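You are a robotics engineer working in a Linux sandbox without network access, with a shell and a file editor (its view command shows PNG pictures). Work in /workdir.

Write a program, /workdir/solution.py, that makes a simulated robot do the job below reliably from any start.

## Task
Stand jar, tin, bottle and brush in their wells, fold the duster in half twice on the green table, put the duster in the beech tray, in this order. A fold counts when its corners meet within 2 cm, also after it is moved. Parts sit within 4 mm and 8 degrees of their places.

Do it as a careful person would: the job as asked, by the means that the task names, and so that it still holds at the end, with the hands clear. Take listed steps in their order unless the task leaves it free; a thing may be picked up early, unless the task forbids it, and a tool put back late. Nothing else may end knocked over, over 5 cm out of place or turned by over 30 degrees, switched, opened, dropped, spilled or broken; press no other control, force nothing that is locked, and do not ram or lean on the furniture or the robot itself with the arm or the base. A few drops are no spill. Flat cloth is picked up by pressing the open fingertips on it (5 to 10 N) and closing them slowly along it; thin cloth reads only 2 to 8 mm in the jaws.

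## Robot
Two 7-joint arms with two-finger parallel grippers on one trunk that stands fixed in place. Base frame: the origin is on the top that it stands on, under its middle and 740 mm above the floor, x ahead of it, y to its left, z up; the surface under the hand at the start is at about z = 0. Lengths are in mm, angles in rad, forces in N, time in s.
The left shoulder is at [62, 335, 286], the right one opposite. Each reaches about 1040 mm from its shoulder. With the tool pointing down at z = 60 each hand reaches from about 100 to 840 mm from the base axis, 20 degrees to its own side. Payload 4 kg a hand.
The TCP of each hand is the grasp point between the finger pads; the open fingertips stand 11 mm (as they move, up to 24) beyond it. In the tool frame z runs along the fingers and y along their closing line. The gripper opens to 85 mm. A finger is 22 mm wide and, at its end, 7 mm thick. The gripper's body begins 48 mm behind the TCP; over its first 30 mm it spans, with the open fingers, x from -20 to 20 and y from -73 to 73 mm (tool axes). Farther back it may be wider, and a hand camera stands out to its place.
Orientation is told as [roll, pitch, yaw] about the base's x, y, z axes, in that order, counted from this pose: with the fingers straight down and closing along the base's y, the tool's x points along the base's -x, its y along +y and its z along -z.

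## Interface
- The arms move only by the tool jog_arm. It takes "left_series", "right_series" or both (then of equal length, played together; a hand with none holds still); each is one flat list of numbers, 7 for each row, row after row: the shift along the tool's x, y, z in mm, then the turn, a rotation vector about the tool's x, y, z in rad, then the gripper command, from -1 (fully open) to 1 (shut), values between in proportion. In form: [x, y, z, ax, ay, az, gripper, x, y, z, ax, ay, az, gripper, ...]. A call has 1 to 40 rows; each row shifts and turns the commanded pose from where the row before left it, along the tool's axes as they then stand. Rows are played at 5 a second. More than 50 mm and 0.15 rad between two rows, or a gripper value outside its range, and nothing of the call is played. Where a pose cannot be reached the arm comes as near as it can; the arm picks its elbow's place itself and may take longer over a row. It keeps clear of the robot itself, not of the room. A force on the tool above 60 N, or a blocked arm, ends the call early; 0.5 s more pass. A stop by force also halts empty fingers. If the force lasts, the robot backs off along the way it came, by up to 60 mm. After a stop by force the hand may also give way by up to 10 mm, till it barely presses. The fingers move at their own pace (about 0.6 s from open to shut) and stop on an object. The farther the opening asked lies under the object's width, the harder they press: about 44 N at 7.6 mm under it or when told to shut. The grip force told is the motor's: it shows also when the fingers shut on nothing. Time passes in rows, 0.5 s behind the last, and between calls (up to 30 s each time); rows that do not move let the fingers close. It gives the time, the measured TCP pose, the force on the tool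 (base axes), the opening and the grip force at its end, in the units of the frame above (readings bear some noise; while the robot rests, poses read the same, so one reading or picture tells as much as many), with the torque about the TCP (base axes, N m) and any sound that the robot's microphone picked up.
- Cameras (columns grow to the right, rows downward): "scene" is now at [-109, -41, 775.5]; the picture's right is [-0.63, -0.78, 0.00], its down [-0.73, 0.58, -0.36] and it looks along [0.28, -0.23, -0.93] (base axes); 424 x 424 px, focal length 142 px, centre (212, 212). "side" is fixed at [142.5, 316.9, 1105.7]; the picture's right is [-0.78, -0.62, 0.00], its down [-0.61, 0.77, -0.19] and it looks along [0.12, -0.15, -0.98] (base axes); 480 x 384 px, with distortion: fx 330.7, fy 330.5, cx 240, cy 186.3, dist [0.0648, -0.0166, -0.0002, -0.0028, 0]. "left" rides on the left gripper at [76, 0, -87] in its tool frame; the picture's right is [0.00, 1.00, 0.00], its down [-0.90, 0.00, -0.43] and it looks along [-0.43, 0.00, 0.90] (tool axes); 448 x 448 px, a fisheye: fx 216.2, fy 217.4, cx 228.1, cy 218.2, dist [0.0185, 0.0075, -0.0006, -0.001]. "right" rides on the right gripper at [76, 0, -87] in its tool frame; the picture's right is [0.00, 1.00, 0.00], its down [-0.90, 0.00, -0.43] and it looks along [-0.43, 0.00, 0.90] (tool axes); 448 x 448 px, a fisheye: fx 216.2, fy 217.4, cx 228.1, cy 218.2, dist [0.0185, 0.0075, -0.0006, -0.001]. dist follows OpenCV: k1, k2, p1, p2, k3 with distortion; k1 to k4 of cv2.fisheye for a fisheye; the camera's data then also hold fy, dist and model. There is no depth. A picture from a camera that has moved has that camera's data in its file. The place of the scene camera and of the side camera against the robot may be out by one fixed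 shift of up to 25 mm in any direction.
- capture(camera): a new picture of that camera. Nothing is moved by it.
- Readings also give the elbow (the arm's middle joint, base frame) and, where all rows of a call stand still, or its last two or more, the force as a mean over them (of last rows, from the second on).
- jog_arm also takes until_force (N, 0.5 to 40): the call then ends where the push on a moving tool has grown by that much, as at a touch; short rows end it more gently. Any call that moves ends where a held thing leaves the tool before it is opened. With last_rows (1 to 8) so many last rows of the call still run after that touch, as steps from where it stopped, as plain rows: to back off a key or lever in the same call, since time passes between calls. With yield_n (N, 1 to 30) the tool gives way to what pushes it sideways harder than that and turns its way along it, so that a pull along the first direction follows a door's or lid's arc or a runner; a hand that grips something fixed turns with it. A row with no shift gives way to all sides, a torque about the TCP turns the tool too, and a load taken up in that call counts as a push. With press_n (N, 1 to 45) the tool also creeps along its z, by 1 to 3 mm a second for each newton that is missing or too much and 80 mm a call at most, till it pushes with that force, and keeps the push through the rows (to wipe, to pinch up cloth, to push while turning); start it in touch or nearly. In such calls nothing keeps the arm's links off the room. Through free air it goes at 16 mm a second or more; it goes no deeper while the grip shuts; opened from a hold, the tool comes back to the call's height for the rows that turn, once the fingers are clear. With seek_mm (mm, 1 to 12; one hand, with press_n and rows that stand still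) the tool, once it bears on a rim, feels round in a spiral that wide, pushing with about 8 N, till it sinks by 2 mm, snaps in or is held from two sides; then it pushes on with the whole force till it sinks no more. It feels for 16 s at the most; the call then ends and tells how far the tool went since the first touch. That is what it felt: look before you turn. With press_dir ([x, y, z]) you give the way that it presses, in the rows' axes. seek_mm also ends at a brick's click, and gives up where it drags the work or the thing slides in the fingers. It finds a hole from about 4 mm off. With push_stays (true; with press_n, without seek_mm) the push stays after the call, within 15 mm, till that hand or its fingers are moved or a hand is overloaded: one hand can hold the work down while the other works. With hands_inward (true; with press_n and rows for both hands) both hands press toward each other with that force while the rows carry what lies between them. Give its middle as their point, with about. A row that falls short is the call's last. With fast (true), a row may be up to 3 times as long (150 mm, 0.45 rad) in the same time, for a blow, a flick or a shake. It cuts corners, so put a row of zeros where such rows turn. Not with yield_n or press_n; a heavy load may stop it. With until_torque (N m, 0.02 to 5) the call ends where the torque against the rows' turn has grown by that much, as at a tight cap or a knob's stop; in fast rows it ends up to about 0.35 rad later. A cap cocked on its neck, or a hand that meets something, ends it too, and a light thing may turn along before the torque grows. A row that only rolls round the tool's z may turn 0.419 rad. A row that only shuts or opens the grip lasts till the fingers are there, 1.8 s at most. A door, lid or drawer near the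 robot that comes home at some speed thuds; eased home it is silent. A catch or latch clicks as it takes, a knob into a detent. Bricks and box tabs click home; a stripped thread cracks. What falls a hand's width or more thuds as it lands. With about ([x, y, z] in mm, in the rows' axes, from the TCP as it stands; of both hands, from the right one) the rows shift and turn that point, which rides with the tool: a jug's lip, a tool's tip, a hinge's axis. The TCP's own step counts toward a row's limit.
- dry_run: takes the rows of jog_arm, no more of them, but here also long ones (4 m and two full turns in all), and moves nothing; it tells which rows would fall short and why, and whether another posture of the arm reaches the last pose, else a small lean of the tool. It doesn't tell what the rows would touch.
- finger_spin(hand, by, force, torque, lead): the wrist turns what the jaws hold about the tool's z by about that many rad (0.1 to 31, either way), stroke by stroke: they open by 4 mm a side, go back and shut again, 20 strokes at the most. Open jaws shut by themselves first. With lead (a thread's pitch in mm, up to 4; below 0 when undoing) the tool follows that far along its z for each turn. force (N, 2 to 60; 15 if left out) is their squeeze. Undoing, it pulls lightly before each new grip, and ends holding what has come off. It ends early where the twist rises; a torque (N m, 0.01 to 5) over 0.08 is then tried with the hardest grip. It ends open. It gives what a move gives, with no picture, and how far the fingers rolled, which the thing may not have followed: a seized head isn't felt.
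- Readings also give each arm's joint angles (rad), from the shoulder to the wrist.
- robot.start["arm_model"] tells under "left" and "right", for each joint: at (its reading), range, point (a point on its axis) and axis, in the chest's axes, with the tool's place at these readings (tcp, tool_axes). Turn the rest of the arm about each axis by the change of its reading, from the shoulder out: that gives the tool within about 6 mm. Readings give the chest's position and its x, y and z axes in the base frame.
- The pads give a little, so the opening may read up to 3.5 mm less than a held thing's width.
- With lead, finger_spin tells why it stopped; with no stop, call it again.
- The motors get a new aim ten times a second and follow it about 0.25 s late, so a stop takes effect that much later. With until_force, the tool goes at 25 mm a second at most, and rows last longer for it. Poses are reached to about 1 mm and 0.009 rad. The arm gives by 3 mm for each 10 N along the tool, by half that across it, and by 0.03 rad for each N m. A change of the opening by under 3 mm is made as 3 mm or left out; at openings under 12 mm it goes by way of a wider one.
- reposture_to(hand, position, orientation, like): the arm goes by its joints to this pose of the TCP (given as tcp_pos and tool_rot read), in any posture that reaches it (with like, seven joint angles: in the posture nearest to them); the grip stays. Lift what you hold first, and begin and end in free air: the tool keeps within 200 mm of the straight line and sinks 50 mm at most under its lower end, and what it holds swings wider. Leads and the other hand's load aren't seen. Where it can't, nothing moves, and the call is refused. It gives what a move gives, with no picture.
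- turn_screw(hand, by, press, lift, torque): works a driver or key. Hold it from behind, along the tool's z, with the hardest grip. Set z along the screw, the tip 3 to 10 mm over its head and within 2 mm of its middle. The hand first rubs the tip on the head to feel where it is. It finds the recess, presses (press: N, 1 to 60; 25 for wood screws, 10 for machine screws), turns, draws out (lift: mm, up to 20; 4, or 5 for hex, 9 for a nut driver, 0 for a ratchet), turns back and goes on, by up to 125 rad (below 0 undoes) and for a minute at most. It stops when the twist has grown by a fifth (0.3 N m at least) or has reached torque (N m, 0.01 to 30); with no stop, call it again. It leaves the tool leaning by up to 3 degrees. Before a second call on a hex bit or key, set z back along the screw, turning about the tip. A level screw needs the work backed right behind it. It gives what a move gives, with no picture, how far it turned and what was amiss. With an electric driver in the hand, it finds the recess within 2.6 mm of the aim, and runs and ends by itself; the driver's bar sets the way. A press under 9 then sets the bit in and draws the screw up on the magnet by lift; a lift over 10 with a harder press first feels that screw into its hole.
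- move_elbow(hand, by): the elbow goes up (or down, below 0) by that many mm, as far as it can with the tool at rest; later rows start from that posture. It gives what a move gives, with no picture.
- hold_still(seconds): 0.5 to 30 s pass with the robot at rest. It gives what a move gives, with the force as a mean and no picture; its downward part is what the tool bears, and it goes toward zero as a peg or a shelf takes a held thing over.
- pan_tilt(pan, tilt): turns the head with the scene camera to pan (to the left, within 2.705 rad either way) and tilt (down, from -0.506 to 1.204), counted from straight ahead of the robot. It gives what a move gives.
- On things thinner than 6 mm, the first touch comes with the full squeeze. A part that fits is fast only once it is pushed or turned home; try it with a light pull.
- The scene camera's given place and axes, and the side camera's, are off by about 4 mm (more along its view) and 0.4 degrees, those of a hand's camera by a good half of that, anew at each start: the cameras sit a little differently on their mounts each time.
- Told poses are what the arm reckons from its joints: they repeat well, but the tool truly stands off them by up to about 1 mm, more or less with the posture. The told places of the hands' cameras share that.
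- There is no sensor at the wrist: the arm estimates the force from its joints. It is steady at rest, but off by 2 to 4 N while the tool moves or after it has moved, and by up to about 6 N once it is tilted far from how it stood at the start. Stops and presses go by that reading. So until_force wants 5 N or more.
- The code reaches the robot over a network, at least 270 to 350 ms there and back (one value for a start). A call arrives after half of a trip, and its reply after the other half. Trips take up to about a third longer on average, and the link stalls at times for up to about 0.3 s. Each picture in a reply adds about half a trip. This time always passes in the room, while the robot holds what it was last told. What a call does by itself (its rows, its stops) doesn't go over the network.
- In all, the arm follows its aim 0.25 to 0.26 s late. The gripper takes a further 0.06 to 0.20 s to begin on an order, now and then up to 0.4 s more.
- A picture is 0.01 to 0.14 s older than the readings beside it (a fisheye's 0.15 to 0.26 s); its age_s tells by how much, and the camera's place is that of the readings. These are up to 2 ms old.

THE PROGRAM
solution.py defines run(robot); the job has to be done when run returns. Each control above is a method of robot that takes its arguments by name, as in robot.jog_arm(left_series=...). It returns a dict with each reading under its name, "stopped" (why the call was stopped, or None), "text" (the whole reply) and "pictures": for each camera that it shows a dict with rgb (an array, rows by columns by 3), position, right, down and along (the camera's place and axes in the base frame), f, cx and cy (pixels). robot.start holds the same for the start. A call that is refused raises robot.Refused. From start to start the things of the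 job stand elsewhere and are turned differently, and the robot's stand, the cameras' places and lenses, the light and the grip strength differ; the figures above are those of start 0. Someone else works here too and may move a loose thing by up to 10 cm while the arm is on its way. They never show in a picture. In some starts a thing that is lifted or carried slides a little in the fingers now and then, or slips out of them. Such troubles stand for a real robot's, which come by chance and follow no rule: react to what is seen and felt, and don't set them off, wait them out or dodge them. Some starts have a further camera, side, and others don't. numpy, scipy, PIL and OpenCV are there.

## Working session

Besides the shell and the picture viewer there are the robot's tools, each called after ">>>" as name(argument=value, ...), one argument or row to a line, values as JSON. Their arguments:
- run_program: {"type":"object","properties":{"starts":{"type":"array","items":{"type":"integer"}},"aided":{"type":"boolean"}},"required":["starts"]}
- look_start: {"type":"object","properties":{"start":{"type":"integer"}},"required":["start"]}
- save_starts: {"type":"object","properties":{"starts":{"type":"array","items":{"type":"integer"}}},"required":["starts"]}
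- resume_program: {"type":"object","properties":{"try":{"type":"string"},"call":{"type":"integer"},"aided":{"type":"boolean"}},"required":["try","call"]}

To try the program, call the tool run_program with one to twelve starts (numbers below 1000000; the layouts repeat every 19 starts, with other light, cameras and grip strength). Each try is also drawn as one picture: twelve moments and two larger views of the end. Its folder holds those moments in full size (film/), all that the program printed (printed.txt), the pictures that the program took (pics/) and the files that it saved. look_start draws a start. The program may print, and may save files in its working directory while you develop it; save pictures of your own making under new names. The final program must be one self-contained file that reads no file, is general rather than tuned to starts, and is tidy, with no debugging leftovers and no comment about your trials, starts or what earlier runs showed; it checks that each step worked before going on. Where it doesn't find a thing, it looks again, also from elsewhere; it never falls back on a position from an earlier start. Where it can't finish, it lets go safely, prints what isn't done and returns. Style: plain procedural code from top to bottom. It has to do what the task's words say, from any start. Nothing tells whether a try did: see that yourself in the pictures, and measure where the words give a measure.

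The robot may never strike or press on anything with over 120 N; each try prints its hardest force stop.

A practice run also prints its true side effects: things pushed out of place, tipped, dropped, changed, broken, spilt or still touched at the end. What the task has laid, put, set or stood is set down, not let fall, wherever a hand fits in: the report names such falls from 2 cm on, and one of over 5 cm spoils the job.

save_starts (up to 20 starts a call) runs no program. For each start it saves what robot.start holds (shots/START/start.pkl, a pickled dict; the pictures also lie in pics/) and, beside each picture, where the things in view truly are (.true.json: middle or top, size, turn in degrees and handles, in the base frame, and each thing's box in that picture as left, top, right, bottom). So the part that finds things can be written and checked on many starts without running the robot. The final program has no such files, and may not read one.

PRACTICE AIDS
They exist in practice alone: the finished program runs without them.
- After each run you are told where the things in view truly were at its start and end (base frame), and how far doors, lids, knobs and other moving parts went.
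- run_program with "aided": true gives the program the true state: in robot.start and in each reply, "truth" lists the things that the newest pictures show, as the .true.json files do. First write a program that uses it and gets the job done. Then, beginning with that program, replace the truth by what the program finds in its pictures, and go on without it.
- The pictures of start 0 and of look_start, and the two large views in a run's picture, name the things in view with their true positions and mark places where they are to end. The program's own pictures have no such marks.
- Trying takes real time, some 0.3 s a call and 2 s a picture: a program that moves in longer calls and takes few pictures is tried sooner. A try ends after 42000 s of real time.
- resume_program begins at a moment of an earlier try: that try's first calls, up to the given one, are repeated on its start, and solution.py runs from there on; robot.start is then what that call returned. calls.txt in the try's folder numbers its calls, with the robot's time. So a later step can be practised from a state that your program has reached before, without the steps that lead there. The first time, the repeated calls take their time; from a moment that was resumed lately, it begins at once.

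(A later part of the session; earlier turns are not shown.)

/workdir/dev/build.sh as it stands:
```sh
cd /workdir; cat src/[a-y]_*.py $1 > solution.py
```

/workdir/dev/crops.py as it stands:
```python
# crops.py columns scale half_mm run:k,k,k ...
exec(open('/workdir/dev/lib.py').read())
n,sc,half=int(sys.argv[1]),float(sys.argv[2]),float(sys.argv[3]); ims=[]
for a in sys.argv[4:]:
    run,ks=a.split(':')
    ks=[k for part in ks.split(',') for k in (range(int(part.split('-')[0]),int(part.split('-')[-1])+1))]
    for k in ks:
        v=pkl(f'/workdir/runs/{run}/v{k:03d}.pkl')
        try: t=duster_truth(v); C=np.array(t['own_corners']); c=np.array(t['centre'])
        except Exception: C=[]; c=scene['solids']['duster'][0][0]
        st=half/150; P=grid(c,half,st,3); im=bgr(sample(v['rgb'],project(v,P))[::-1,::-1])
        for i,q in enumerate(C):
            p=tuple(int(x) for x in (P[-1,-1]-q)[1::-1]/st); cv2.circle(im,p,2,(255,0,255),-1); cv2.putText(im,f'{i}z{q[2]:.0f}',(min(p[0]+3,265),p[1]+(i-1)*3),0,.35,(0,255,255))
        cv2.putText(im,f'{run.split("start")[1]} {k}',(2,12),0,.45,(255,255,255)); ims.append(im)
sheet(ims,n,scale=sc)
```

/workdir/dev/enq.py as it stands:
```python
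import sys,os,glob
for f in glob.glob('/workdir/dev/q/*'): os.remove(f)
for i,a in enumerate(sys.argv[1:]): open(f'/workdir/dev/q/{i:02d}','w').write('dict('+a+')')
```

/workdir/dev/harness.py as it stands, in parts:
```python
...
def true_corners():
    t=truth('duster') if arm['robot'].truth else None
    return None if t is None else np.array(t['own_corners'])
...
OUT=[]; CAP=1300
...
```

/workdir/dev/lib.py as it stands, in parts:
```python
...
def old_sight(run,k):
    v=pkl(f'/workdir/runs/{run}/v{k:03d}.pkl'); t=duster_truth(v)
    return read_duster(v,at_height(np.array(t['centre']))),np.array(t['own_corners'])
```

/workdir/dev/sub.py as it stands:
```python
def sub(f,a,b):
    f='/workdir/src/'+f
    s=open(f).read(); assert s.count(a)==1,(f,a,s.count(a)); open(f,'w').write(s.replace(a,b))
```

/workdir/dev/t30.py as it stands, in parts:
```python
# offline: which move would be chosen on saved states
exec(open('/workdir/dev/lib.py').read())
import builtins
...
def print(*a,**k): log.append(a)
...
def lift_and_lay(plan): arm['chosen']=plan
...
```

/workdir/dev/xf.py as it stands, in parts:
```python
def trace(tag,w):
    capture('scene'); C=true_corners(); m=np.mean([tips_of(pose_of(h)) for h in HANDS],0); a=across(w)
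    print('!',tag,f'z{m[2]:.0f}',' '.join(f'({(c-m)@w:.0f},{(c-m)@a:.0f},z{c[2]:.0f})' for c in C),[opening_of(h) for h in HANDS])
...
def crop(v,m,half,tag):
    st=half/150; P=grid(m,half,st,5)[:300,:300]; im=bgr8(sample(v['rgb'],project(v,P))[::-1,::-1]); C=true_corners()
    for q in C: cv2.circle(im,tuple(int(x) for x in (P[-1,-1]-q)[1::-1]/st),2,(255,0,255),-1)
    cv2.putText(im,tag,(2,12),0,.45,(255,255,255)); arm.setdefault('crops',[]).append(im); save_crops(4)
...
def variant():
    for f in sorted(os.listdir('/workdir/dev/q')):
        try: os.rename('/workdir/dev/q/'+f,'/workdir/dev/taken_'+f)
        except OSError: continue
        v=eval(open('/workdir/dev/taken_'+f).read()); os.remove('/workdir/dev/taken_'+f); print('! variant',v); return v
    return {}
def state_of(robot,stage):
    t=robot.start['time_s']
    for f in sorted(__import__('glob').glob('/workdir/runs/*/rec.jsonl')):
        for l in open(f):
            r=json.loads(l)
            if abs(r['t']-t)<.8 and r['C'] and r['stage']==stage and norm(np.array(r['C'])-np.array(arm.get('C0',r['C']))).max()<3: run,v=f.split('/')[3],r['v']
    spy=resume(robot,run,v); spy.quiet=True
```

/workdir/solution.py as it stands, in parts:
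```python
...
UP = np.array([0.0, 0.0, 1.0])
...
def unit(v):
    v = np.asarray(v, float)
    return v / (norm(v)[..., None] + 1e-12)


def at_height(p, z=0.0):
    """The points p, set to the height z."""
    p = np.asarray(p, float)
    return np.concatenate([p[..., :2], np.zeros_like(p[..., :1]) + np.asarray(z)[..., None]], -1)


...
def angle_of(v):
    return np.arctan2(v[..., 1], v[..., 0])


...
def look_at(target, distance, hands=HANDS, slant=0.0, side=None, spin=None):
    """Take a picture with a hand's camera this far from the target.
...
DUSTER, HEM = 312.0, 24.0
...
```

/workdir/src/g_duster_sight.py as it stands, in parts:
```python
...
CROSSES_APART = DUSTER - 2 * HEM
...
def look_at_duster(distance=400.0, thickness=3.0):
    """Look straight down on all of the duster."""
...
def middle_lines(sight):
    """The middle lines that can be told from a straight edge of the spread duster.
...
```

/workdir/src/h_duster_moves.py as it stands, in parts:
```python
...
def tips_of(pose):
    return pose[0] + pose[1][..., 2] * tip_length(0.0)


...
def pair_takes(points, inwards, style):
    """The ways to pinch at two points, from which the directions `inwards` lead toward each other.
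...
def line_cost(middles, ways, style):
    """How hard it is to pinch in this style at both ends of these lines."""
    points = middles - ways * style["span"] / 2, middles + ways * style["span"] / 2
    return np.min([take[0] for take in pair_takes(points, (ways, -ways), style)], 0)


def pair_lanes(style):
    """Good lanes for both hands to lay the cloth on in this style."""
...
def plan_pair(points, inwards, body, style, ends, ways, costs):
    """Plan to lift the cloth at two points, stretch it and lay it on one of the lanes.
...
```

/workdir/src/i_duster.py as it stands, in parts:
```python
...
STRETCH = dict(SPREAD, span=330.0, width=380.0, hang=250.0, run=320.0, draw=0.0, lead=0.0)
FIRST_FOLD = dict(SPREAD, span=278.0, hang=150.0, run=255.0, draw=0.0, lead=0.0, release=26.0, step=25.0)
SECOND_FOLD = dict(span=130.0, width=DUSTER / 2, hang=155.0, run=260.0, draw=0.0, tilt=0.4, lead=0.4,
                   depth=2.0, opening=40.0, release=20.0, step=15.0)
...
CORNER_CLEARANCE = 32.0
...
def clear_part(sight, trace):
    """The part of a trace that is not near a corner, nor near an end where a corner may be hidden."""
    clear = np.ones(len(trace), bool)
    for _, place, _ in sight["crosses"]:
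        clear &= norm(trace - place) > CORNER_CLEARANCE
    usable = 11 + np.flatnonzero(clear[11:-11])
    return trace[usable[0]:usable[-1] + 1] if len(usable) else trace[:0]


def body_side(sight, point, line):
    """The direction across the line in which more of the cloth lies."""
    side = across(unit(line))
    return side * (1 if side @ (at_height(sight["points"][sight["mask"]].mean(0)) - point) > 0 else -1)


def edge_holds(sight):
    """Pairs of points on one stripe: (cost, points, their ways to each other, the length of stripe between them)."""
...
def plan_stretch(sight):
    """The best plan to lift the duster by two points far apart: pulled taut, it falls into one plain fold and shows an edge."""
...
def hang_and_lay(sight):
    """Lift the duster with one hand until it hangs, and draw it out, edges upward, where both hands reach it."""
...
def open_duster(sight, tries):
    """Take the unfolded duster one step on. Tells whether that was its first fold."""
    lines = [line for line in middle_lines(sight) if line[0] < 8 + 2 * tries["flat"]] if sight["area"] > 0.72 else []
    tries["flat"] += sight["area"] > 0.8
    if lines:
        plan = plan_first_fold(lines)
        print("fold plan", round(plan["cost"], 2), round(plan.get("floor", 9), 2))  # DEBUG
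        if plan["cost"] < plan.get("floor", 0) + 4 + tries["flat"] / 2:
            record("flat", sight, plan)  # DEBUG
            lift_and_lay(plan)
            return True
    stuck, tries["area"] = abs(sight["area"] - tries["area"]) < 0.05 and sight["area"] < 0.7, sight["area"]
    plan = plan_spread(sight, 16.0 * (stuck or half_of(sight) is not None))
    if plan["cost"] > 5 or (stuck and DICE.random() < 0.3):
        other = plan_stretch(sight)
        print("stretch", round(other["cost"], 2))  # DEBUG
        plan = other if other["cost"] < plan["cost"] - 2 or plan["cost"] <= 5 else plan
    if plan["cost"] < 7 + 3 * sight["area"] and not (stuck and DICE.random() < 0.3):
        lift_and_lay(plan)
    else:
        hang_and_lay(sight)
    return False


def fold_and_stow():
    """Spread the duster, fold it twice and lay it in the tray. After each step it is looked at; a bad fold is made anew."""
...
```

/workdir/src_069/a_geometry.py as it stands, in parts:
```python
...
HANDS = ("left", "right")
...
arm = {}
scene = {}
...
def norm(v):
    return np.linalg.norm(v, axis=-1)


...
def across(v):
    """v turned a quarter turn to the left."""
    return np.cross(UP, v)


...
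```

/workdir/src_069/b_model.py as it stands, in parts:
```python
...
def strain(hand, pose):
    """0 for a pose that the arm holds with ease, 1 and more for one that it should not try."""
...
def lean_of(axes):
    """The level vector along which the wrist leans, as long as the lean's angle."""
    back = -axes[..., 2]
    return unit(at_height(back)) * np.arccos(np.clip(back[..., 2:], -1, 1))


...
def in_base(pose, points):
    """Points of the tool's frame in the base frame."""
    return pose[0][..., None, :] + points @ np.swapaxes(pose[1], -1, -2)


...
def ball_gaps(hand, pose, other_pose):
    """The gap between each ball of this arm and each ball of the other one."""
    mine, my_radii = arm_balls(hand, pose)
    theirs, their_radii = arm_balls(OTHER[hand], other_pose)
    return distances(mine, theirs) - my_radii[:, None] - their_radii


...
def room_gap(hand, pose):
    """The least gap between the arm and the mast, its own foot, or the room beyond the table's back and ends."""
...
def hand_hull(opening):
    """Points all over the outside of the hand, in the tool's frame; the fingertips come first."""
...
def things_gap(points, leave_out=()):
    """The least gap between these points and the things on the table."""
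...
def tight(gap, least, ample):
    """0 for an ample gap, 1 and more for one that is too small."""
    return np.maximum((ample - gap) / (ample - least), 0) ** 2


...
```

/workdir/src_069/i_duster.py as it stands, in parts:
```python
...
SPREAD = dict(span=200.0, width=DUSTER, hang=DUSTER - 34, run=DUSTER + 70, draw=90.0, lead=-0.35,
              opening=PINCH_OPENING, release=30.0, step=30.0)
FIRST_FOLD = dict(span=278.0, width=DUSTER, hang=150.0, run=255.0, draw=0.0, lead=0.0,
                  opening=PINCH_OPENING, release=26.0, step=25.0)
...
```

View /workdir/out/t.png

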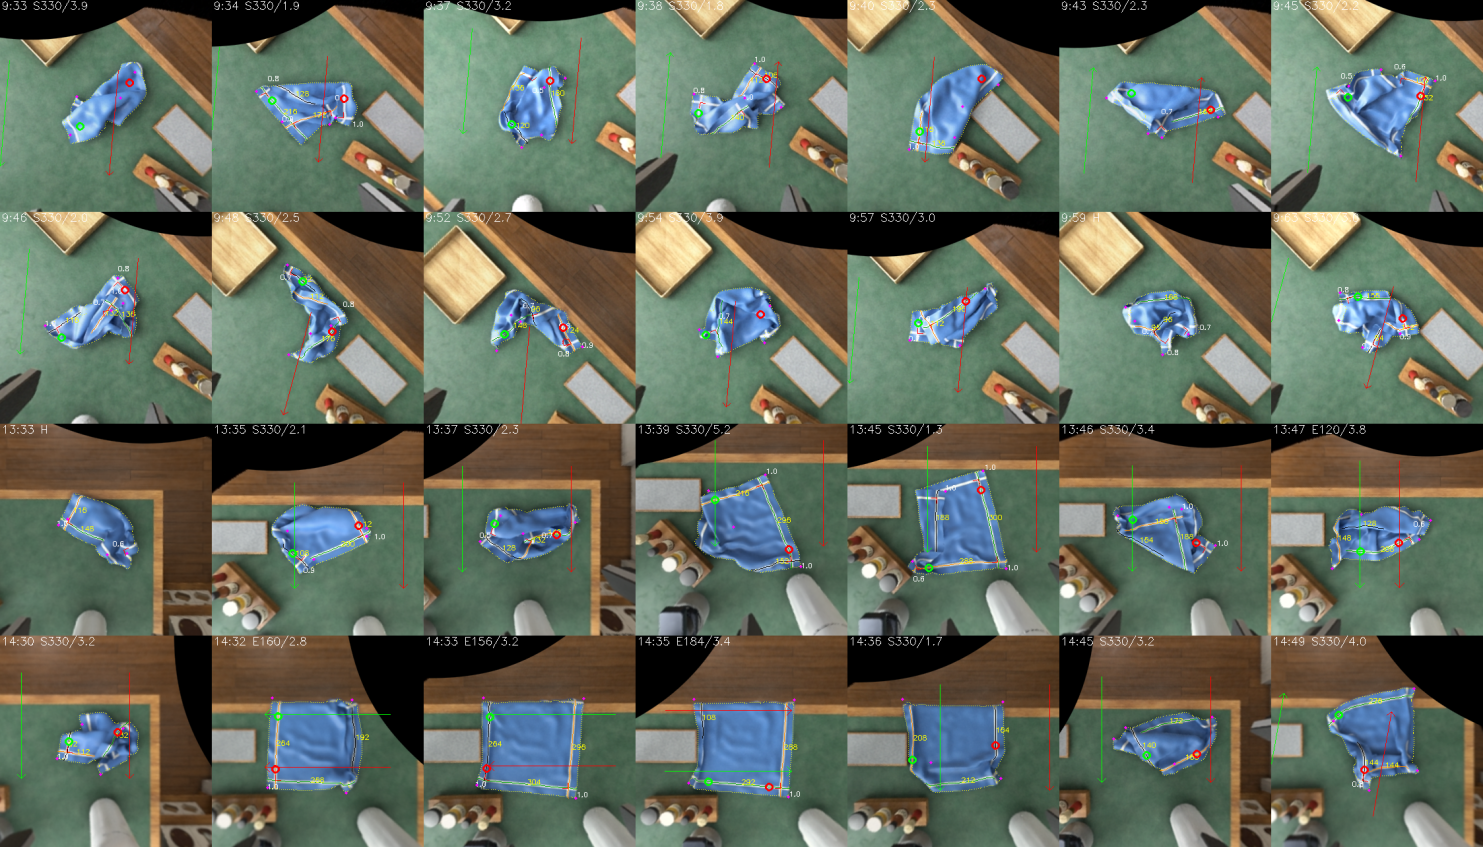

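```bash
cd /workdir; cat > dev/t31.py <<'EOF'
exec(open('/workdir/dev/lib.py').read())
np.set_printoptions(suppress=True,linewidth=200,precision=2)
def parts(hand,poses):
    pts=in_base(poses,hand_hull(38)[::3])
    return dict(strain=strain(hand,poses),room=tight(room_gap(hand,poses),10,50),lean=.3*norm(lean_of(poses[1]))**2,things=tight(things_gap(pts,("duster","board")),8,30))
def brk(P):
    g=ball_gaps('left',P['left'],P['right']); links=np.minimum(g[...,:11,:].min((-1,-2)),g[...,:11].min((-1,-2)))
    out={h[0]+'.'+k:v for h in HANDS for k,v in parts(h,P[h]).items()}; out['hands']=tight(g.min((-1,-2)),-2,25); out['links']=tight(links,20,90)
    return {k:np.round(v,1).tolist() for k,v in out.items() if np.max(v)>.25}
for run,k in (('069_start13',39),('069_start13',45),('069_start14',33),('069_start14',36)):
    for h in HANDS: arm[h,'missed']=[]
    s,C=old_sight(run,k); scene['solids']['duster']=s['box'],60.; print('==',run,k,s['area']); print([round(l[0]) for l in middle_lines(s)])
    e,w,c=pair_lanes(SPREAD); m=e-w*132; c=c+np.minimum(line_cost(m,across(w),FIRST_FOLD),.5+line_cost(m,w,FIRST_FOLD))
    for cost,pts,inw,span in edge_holds(s)[:4]:
        body=body_side(s,pts.mean(0),pts[1]-pts[0]); t=min(pair_takes(pts,inw,SPREAD),key=lambda t:t[0])
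        p=plan_pair(pts,inw,body,dict(SPREAD,span=span),e,w,c-c.min())
        print(pts[:,:2].round().tolist(),'take',round(t[0],1),brk(t[4]),'plan',round(p['cost'],1))
        if p['cost']<99: print('     ',tips_of(p['paths']['left'])[[0,5,-1]].round().tolist(),tips_of(p['paths']['right'])[[0,5,-1]].round().tolist(),brk(p['paths']))
EOF
python3 dev/t31.py
```

```text
== 069_start13 39 0.662680802103879
[]
[[179.0, -290.0], [343.0, -222.0]] take 3.8 {'r.strain': 2.6, 'r.room': 0.8} plan 7.5
      [[308.0, -139.0, 320.0], [282.0, -41.0, 320.0], [413.0, -400.0, 11.0]] [[145.0, -207.0, 320.0], [117.0, -101.0, 320.0], [247.0, -460.0, 11.0]] {'r.strain': [0.1, 0.0, 0.0, 0.0, 0.0, 0.0, 0.0, 0.2, 1.4, 0.1, 0.0], 'r.room': [0.1, 0.0, 0.0, 0.0, 0.0, 0.0, 0.0, 0.8, 0.0, 0.0, 0.0]}
[[212.0, -274.0], [343.0, -222.0]] take 1.6 {'hands': 0.3, 'links': 1.3} plan 7.0
      [[309.0, -138.0, 320.0], [425.0, 14.0, 320.0], [359.0, -362.0, 11.0]] [[179.0, -190.0, 320.0], [287.0, 38.0, 320.0], [221.0, -338.0, 11.0]] {'r.strain': [0.2, 0.0, 0.0, 0.0, 0.0, 0.0, 0.0, 0.0, 0.0, 0.1, 0.5], 'hands': [0.0, 0.0, 0.0, 0.0, 0.0, 0.0, 0.0, 0.0, 0.0, 0.3, 0.1], 'links': [0.0, 0.0, 0.0, 0.0, 0.0, 0.3, 0.1, 0.0, 0.1, 1.0, 0.5]}
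[[179.0, -290.0], [310.0, -236.0]] take 4.4 {'r.strain': 2.6, 'r.room': 0.8, 'hands': 0.4, 'links': 0.3} plan inf
== 069_start13 45 0.7061143984220908
[]
[[195.0, -310.0], [379.0, -269.0]] take 3.4 {'hands': 1.5, 'links': 1.9} plan 11.0
      [[176.0, -222.0, 320.0], [244.0, 3.0, 320.0], [177.0, -374.0, 11.0]] [[359.0, -181.0, 320.0], [429.0, -30.0, 320.0], [363.0, -406.0, 11.0]] {'hands': [2.3, 0.0, 0.1, 0.0, 0.0, 0.0, 0.0, 0.0, 0.0, 0.0, 0.2], 'links': [2.3, 0.6, 0.8, 0.3, 0.1, 0.4, 0.5, 0.6, 0.2, 1.0, 1.3]}
[[143.0, -110.0], [158.0, -285.0]] take 6.1 {'l.strain': 2.8, 'l.room': 1.2, 'l.things': 0.7, 'r.strain': 1.0, 'hands': 0.4, 'links': 0.6} plan inf
[[143.0, -110.0], [160.0, -249.0]] take 6.5 {'l.strain': 2.8, 'l.room': 1.2, 'l.things': 0.7, 'r.strain': 1.1, 'hands': 0.8, 'links': 0.7} plan inf
[[149.0, -146.0], [158.0, -285.0]] take 8.0 {'l.strain': 2.5, 'l.room': 1.3, 'l.things': 2.3, 'r.strain': 1.0, 'hands': 0.8, 'links': 0.7} plan inf
== 069_start14 33 0.8535502958579881
line [-0.3 -0.7 -2. ] [0. 0. 0.] 255 [-2.7  1.8] [25.8 20.6]
[9]
[[198.0, -243.0], [386.0, -256.0]] take 1.0 {'links': 1.0} plan 5.5
      [[205.0, -153.0, 320.0], [224.0, 93.0, 320.0], [157.0, -284.0, 11.0]] [[392.0, -166.0, 320.0], [409.0, 60.0, 320.0], [343.0, -316.0, 11.0]] {'hands': [1.0, 0.0, 0.0, 0.0, 0.0, 0.0, 0.0, 0.0, 0.0, 0.0, 0.0], 'links': [1.7, 0.3, 0.1, 0.0, 0.0, 0.1, 0.1, 0.2, 0.1, 0.4, 0.9]}
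[[167.0, -204.0], [186.0, -17.0]] take 1.8 {'l.strain': 0.3, 'l.things': 1.0, 'r.strain': 1.2} plan 3.2
      [[275.0, -26.0, 320.0], [216.0, 122.0, 320.0], [216.0, -260.0, 11.0]] [[257.0, -213.0, 320.0], [404.0, 122.0, 320.0], [404.0, -260.0, 11.0]] {}
[[224.0, 10.0], [380.0, -0.0]] take 0.4 {} plan 2.3
      [[374.0, -90.0, 320.0], [388.0, -382.0, 320.0], [388.0, -0.0, 11.0]] [[218.0, -80.0, 320.0], [232.0, -382.0, 320.0], [232.0, 0.0, 11.0]] {'hands': [0.0, 0.0, 0.0, 0.1, 0.0, 0.0, 0.0, 0.8, 0.0, 0.0, 0.0]}
[[172.0, -157.0], [186.0, -17.0]] take 1.8 {'l.strain': 0.3, 'l.things': 1.0, 'r.strain': 1.1} plan 5.2
      [[275.0, -26.0, 320.0], [512.0, -130.0, 320.0], [130.0, -130.0, 11.0]] [[262.0, -165.0, 320.0], [512.0, -270.0, 320.0], [130.0, -270.0, 11.0]] {'l.strain': [0.2, 0.1, 0.1, 0.1, 0.1, 0.1, 0.1, 0.2, 0.3, 0.4, 0.6], 'r.strain': [0.0, 0.0, 0.0, 0.0, 0.0, 0.0, 0.0, 0.0, 0.0, 0.2, 1.5]}
== 069_start14 36 0.7311801446416831
[]
[[189.0, -74.0], [203.0, -197.0]] take 2.8 {'l.strain': 1.2, 'l.things': 1.1, 'r.strain': 0.3} plan 5.7
      [[278.0, -64.0, 320.0], [512.0, -138.0, 320.0], [130.0, -138.0, 11.0]] [[292.0, -187.0, 320.0], [512.0, -262.0, 320.0], [130.0, -262.0, 11.0]] {'l.strain': [0.9, 0.6, 0.4, 0.2, 0.1, 0.1, 0.1, 0.2, 0.4, 0.4, 0.6], 'r.strain': [0.0, 0.0, 0.0, 0.0, 0.0, 0.0, 0.0, 0.0, 0.0, 0.2, 1.2]}
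[[262.0, 10.0], [382.0, 12.0]] take 4.4 {'r.things': 0.3} plan inf
```

```bash
cd /workdir; cat > /tmp/e2.py <<'EOF'
exec(open('/workdir/dev/sub.py').read())
f='i_duster.py'
sub(f,'''    clear = np.ones(len(trace), bool)
    for _, place, _ in sight["crosses"]:
        clear &= norm(trace - place) > CORNER_CLEARANCE
    usable = 11 + np.flatnonzero(clear[11:-11])
''','''    along = 4.0 * np.arange(len(trace))
    from_end = np.minimum(along, along[::-1])
    clear, apart = from_end >= 44, np.ones(len(trace), bool)
    for _, place, _ in sight["crosses"]:
        index = np.argmin(norm(trace - place))
        if norm(trace[index] - place) < 8 and from_end[index] < 40:
            clear |= (from_end >= 16) & (np.abs(along - along[index]) < CROSSES_APART - 2 * CORNER_CLEARANCE)
        apart &= norm(trace - place) > CORNER_CLEARANCE
    usable = np.flatnonzero(clear & apart)
''')
sub(f,'''other["cost"] < plan["cost"] - 2 or''','''other["cost"] < plan["cost"] - 2 - 4 * (sight["area"] > 0.6) or''')
EOF
python3 /tmp/e2.py; python3 dev/t30.py 0.66 069_start9:34,37,43,45,57 069_start13:35,37,39,45,46,47 069_start14:36,45,49
cat > dev/x41.py <<'EOF'
def run(robot):
    V=arm['V']=variant(); state_of(robot,'flat')
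    try:
        if V.get('mode')=='fold':
            fold_and_stow()
        else:
            s=look_at_duster(400.,2.); hang_and_lay(s)
            for k in range(V.get('n',4)):
                s=look_at_duster(400.,2.); crop(s['view'],s['box'][0],250,f'{s["area"]:.2f}')
                if s['area']>.85: hang_and_lay(s); continue
                if k==0: lift_and_lay(plan_stretch(s))
                else: open_duster(s,dict(flat=0,area=0.))
            s=look_at_duster(400.,2.); crop(s['view'],s['box'][0],250,f'{s["area"]:.2f}')
    except Trouble as t: print('TROUBLE',t)
    except Enough: OUT.append('cap')
    print('!',' '.join(OUT))
EOF
sh dev/build.sh "dev/harness.py dev/xf.py dev/x41.py"; ls dev/q; python3 dev/enq.py "mode='fold'" "mode='spread',n=5"
```

```text
34:E144/1.5(1s) 37:S330/3.2(5s) 43:S330/2.2(1s) 45:S330/2.3(1s) 57:E124/2.5(2s) 35:E124/3.9(1s) 37:S330/1.9(2s) 39:E140/7.1(6s) 45:S330/1.4(10s) 46:S330/2.6(8s) 47:E152/3.3(3s) 36:E124/7.5(7s) 45:S330/3.2(11s) 49:S330/4.1(7s) 
```

>>> resume_program(
  try="069_start0",
  call=166,
  aided=true,
)

```text
start 0: the program ran to its end; ended at 664 s after 49 calls; force stops 0; side effects: none; picture: runs/094_start0/film.png
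truly, at the start (base frame, mm): oak holder middle [177.0, 73.0, 14.0], turned -39.0 degrees; beeswax jar middle [340.0, -3.0, 27.0], turned 108.0 degrees; polish tin middle [149.0, -131.0, 43.0], turned -45.0 degrees; oil bottle middle [254.0, -228.0, 15.0], turned -135.0 degrees; stubby brush middle [270.0, -52.0, 53.0], turned 97.0 degrees; duster middle [434.0, 460.0, 25.0], its own corners [[389.0, 485.0, 1.0], [495.0, 543.0, 7.0], [527.0, 482.0, 1.0], [379.0, 440.0, 1.0]], 17% lying open; green table top [88.0, 138.0, 0.0], turned 45.0 degrees; beech tray top [647.0, 341.0, 4.0], turned 63.0 degrees; beech tray middle [647.0, 341.0, 13.0], turned 63.0 degrees; polish board middle [230.0, -117.0, 4.0], turned 45.0 degrees
truly, at the end (base frame, mm): oak holder middle [176.0, 73.0, 14.0], turned -39.0 degrees; beeswax jar middle [122.0, 118.0, 35.0], turned 83.0 degrees; polish tin middle [167.0, 81.0, 43.0], turned 6.0 degrees; oil bottle middle [203.0, 52.0, 50.0], turned 73.0 degrees; stubby brush middle [237.0, 24.0, 53.0], turned 117.0 degrees; duster middle [640.0, 342.0, 11.0], its own corners [[680.0, 249.0, 13.0], [677.0, 264.0, 29.0], [681.0, 239.0, 25.0], [670.0, 251.0, 5.0]], 25% lying open; green table top [88.0, 138.0, 0.0], turned 45.0 degrees; beech tray top [647.0, 341.0, 4.0], turned 63.0 degrees; beech tray middle [647.0, 341.0, 13.0], turned 63.0 degrees
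! variant {'mode': 'fold'}
! F494 h43 q33 t28
```

>>> resume_program(
  try="069_start0",
  call=166,
  aided=true,
)

```text
start 0: the program ran to its end; ended at 828 s after 94 calls; force stops 0; side effects: none; picture: runs/095_start0/film.png
truly, at the start (base frame, mm): oak holder middle [177.0, 73.0, 14.0], turned -39.0 degrees; beeswax jar middle [340.0, -3.0, 27.0], turned 108.0 degrees; polish tin middle [149.0, -131.0, 43.0], turned -45.0 degrees; oil bottle middle [254.0, -228.0, 15.0], turned -135.0 degrees; stubby brush middle [270.0, -52.0, 53.0], turned 97.0 degrees; duster middle [434.0, 460.0, 25.0], its own corners [[389.0, 485.0, 1.0], [495.0, 543.0, 7.0], [527.0, 482.0, 1.0], [379.0, 440.0, 1.0]], 17% lying open; green table top [88.0, 138.0, 0.0], turned 45.0 degrees; beech tray top [647.0, 341.0, 4.0], turned 63.0 degrees; beech tray middle [647.0, 341.0, 13.0], turned 63.0 degrees; polish board middle [230.0, -117.0, 4.0], turned 45.0 degrees
truly, at the end (base frame, mm): oak holder middle [176.0, 73.0, 14.0], turned -39.0 degrees; beeswax jar middle [122.0, 118.0, 35.0], turned 83.0 degrees; polish tin middle [167.0, 81.0, 43.0], turned 6.0 degrees; oil bottle middle [203.0, 52.0, 50.0], turned 73.0 degrees; stubby brush middle [237.0, 24.0, 53.0], turned 117.0 degrees; duster middle [431.0, 157.0, 3.0], its own corners [[464.0, -57.0, 10.0], [250.0, 132.0, 1.0], [397.0, 377.0, 1.0], [620.0, 184.0, 23.0]], 94% lying open; green table top [88.0, 138.0, 0.0], turned 45.0 degrees; beech tray top [647.0, 341.0, 4.0], turned 63.0 degrees
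! variant {'mode': 'spread', 'n': 5}
!
```

```bash
cd /workdir; cut -c1-230 runs/094_start0/log.txt | head -40; grep -E "^(taut|pair|lifted|hang|carry)" runs/095_start0/log.txt | cut -c1-200; ls runs/094_start0/v*.pkl; python3 dev/crops.py 6 1 190 094_start0:1,2,3,4,7; python3 -c "
import cv2,numpy as np
a=cv2.imread('/workdir/out/t.png'); b=cv2.imread('/workdir/runs/095_start0/crops.png'); b=np.hstack([b[:300],b[300:600,:600]]); cv2.imwrite('/workdir/out/t.png',cv2.resize(np.vstack([a[:300,:1800],b]),None,fx=.85,fy=.85,interpolation=cv2.INTER_AREA))"
```

```text
! variant {'mode': 'fold'}
sight v001 t=494 area 0.94 whole True [(1.02, [442.0, -59.0]), (1.02, [243.0, 112.0]), (0.99, [414.0, 309.0])]
   true [[207.0, 108.0, 4.0], [410.0, 340.0, 1.0], [638.0, 136.0, 2.0], [447.0, -90.0, 10.0]] 0.94 gaps [308, 432, 306, 311, 432, 296]
line [-2.1 -1.3  1.8] [-4.2 -4.4 -4.5] 264 [-2.2  0.3] [ 2.6 26.6]
line [-0.3 -1.5 -0.9] [-2.7 -3.9 -0.7] 261 [-0.   0.1] [26.3 26.3]
fold plan 0.92 0.16
pair 0.92 273 [[517.0, 227.0, 0.0], [337.0, 22.0, 0.0]] -> [[418.0, 322.0, 11.0], [262.0, 98.0, 11.0]] [-0.82  0.57  0.  ]
pressed {'left': -1.0, 'right': -1.0} [7.1, 7.0]
lifted [2.4, 2.4]
sight v002 t=555 area 0.51 whole True [(1.02, [361.0, 35.0]), (1.02, [514.0, 252.0])]
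   true [[357.0, 2.0, 1.0], [502.0, 266.0, 11.0], [544.0, 257.0, 15.0], [366.0, 5.0, 12.0]] 0.5 gaps [301, 317, 43, 15, 294, 309]
half [134.1 133.2 134.2] [24.1 24.2 24.9] [[156.39999389648438, 159.89999389648438], [154.89999389648438, 160.60000610351562]] [[-0.1, 1.1], [-3.4, 2.0]]
second plan 1.04
pair 1.04 129 [[335.0, 213.0, 0.0], [441.0, 139.0, 0.0]] -> [[361.0, 77.0, 11.0], [479.0, 23.0, 11.0]] [-0.42 -0.91  0.  ]
pressed {'left': -2.0, 'right': -2.0} [13.4, 8.2]
lifted [3.3, 3.3]
tray 1.59 [646. 343.   0.] 62.9
sight v004 t=622 area 0.27 whole True [(1.02, [529.0, 127.0])]
   true [[557.0, 139.0, 3.0], [526.0, 141.0, 12.0], [559.0, 139.0, 11.0], [551.0, 129.0, 1.0]] 0.26 gaps [32, 8, 33, 12, 30, 16]
quarter [[132.8000030517578, 135.6999969482422, 134.89999389648438], [135.8000030517578, 136.60000610351562, 137.1999969482422]] [[21.5, 23.299999237060547, 24.399999618530273], [24.799999237060547, 27.200000762939453, 27.10000038
to tray left 0.09 [ 0.31 -0.95  0.  ] [0. 0. 0.] [ 0.09 -0.29  0.  ]
pressed {'left': -8.0} [18.0]
lifted [3.9]
gathered (11,-0,14) (-15,1,23) (19,-1,14) (6,-2,-1) 3.9
laid (14,0,11) (-9,0,27) (21,-1,9) (-3,3,-7) 3.6
sight v007 t=663 area 0.25 whole True [(0.88, [671.0, 267.0])]
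   true [[680.0, 249.0, 13.0], [677.0, 264.0, 29.0], [681.0, 239.0, 25.0], [670.0, 251.0, 5.0]] 0.25 gaps [22, 16, 26, 13, 28, 26]
quarter [[99.0999984741211, 155.10000610351562, 153.10000610351562], [77.0, 158.60000610351562, 150.89999389648438]] [[1.0, 0.10000000149011612, 0.10000000149011612], [0.6000000238418579, 4.699999809265137, 3.200000047683716]]
! F494 h43 q33 t28
hang left -1.69 [391. 282.   0.] -> [[316.0, 534.0, 448.0], [440.0, 70.0, 11.0]]
lifted [2.1]
pair 2.23 330 [[394.0, 304.0, 0.0], [399.0, 111.0, 0.0]] -> [[186.0, 494.0, 11.0], [214.0, 166.0, 11.0]] [-1.   -0.09  0.  ]
lifted [2.4, 2.1]
taut 241 stopped in row 1 (left hand): the force on the tool changed by as much as was asked; the commanded pose now lies on the row's line, as far along as the tool got [([0.3, -4.6, 3.1], 2.4), ([1.
pair 1.66 180 [[226.0, 420.0, 0.0], [289.0, 250.0, 0.0]] -> [[324.0, 374.0, 11.0], [196.0, 246.0, 11.0]] [-0.71  0.71  0.  ]
lifted [2.4, 3.3]
pair 1.49 192 [[321.0, 381.0, 0.0], [181.0, 250.0, 0.0]] -> [[379.0, 365.0, 11.0], [221.0, 255.0, 11.0]] [-0.57  0.82  0.  ]
lifted [3.9, 2.4]
pair 1.48 330 [[358.0, 372.0, 0.0], [330.0, 119.0, 0.0]] -> [[186.0, 494.0, 11.0], [214.0, 166.0, 11.0]] [-1.   -0.09  0.  ]
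lifted [1.5, 2.1]
taut 330 None [([0.6, -2.8, 0.9], 1.5), ([-1.6, -0.6, 0.5], 2.1)]
pair 1.71 192 [[368.0, 317.0, 0.0], [248.0, 167.0, 0.0]] -> [[575.0, 169.0, 11.0], [465.0, 11.0, 11.0]] [ 0.82 -0.57  0.  ]
lifted [2.1, 2.1]
runs/094_start0/v001.pkl
runs/094_start0/v002.pkl
runs/094_start0/v003.pkl
runs/094_start0/v004.pkl
runs/094_start0/v005.pkl
runs/094_start0/v006.pkl
runs/094_start0/v007.pkl
```

View /workdir/out/t.png

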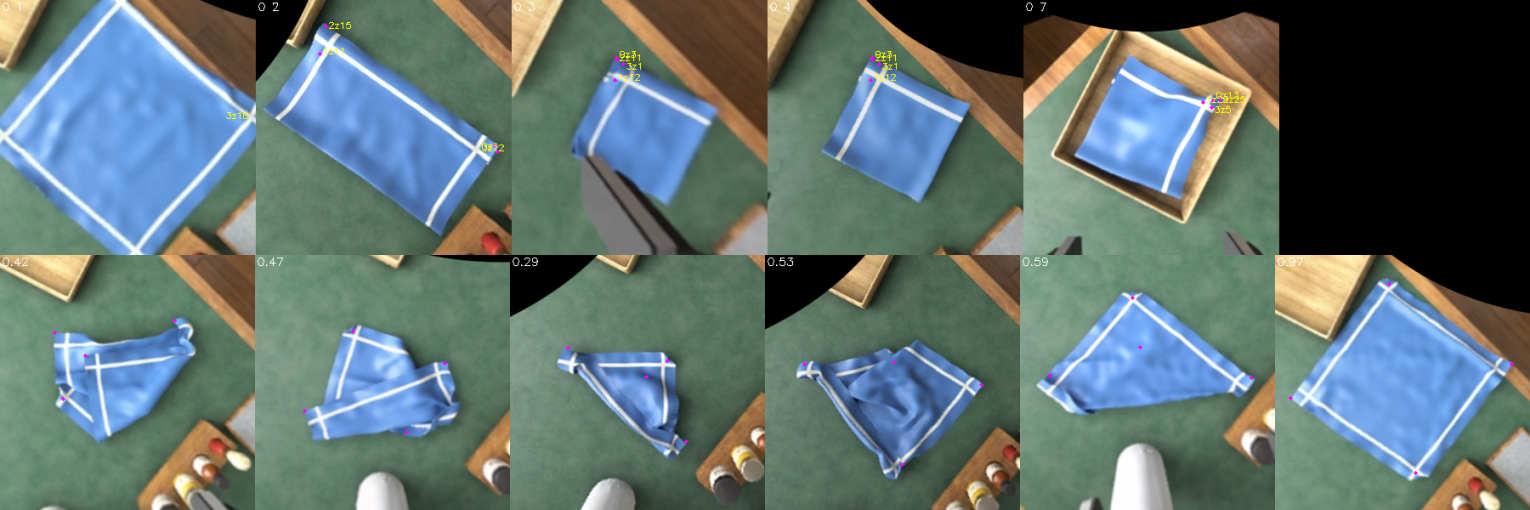

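```bash
cd /workdir; cat > /tmp/e3.py <<'EOF'
exec(open('/workdir/dev/sub.py').read())
f='i_duster.py'
sub(f,'FIRST_FOLD = dict(SPREAD, span=278.0, hang','FIRST_FOLD = dict(SPREAD, span=278.0, width=DUSTER + 24, hang')
sub(f,'width=DUSTER / 2, hang=155.0','width=DUSTER / 2 + 30, hang=155.0')
EOF
python3 /tmp/e3.py
cat > dev/x42.py <<'EOF'
_record=record
def record(stage,sight,m,smoothed=False):
    _record(stage,sight,m)
    if stage not in (1,2) or true_corners() is None: return
    C=true_corners(); mid=sight['box'][0]
    if stage==1 and m is not None:
        al=across(m['inward']); pts=[(m['hem']+al*s*150,unit(al*s-m['inward'])) for s in (-1,1)]
    elif stage==2 and sight['area']<.36: p=at_height(np.median(C,0)); pts=[(p,unit(p-mid))]
    else: return
    for p,out in pts:
        try:
            v=look_at(p+UP*6,160,slant=.75,side=angle_of(out)); open('side.jsonl','a').write(json.dumps(dict(stage=stage,v=arm['robot'].k,p=p.tolist(),out=out.tolist()))+'\n')
        except Trouble as t: print('no side view',t)
CAP=1200
EOF
sh dev/build.sh "dev/harness.py dev/x42.py dev/x40.py"; python3 -m py_compile solution.py && python3 dev/t21.py 4 7 13 14 0 | cut -c1-200
```

```text
4: spread 1.5/2.9 first 0.9/3.2 second 4.9 sw 0.7 lean [[0.0, 0.0], [-0.3, -0.3]] stow left 0.1 [-0. -0.] [0.3 0.1] 6s
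7: spread 1.6/2.3 first 1.4/3.4 second 1.9 sw -1.0 lean [[-0.2, 0.0], [0.4, -0.1]] stow left 0.1 [-0. -0.] [ 0.2 -0.2] 6s
13: spread 1.2/5.5 first 0.8/2.3 second 0.9 sw -1.0 lean [[-0.3, 0.2], [0.2, -0.1]] stow left 0.1 [ 0. -0.] [ 0.2 -0.2] 8s
14: spread 1.9/5.9 first 0.8/2.3 second 1.3 sw -0.9 lean [[-0.4, 0.1], [0.0, -0.0]] stow left 0.3 [ 0. -0.] [ 0.2 -0.2] 7s
0: spread 0.4/0.7 first 0.2/0.9 second 0.3 sw 0.2 lean [[0.0, 0.0], [-0.3, -0.2]] stow left 0.1 [ 0. -0.] [ 0.1 -0.3] 5s
```

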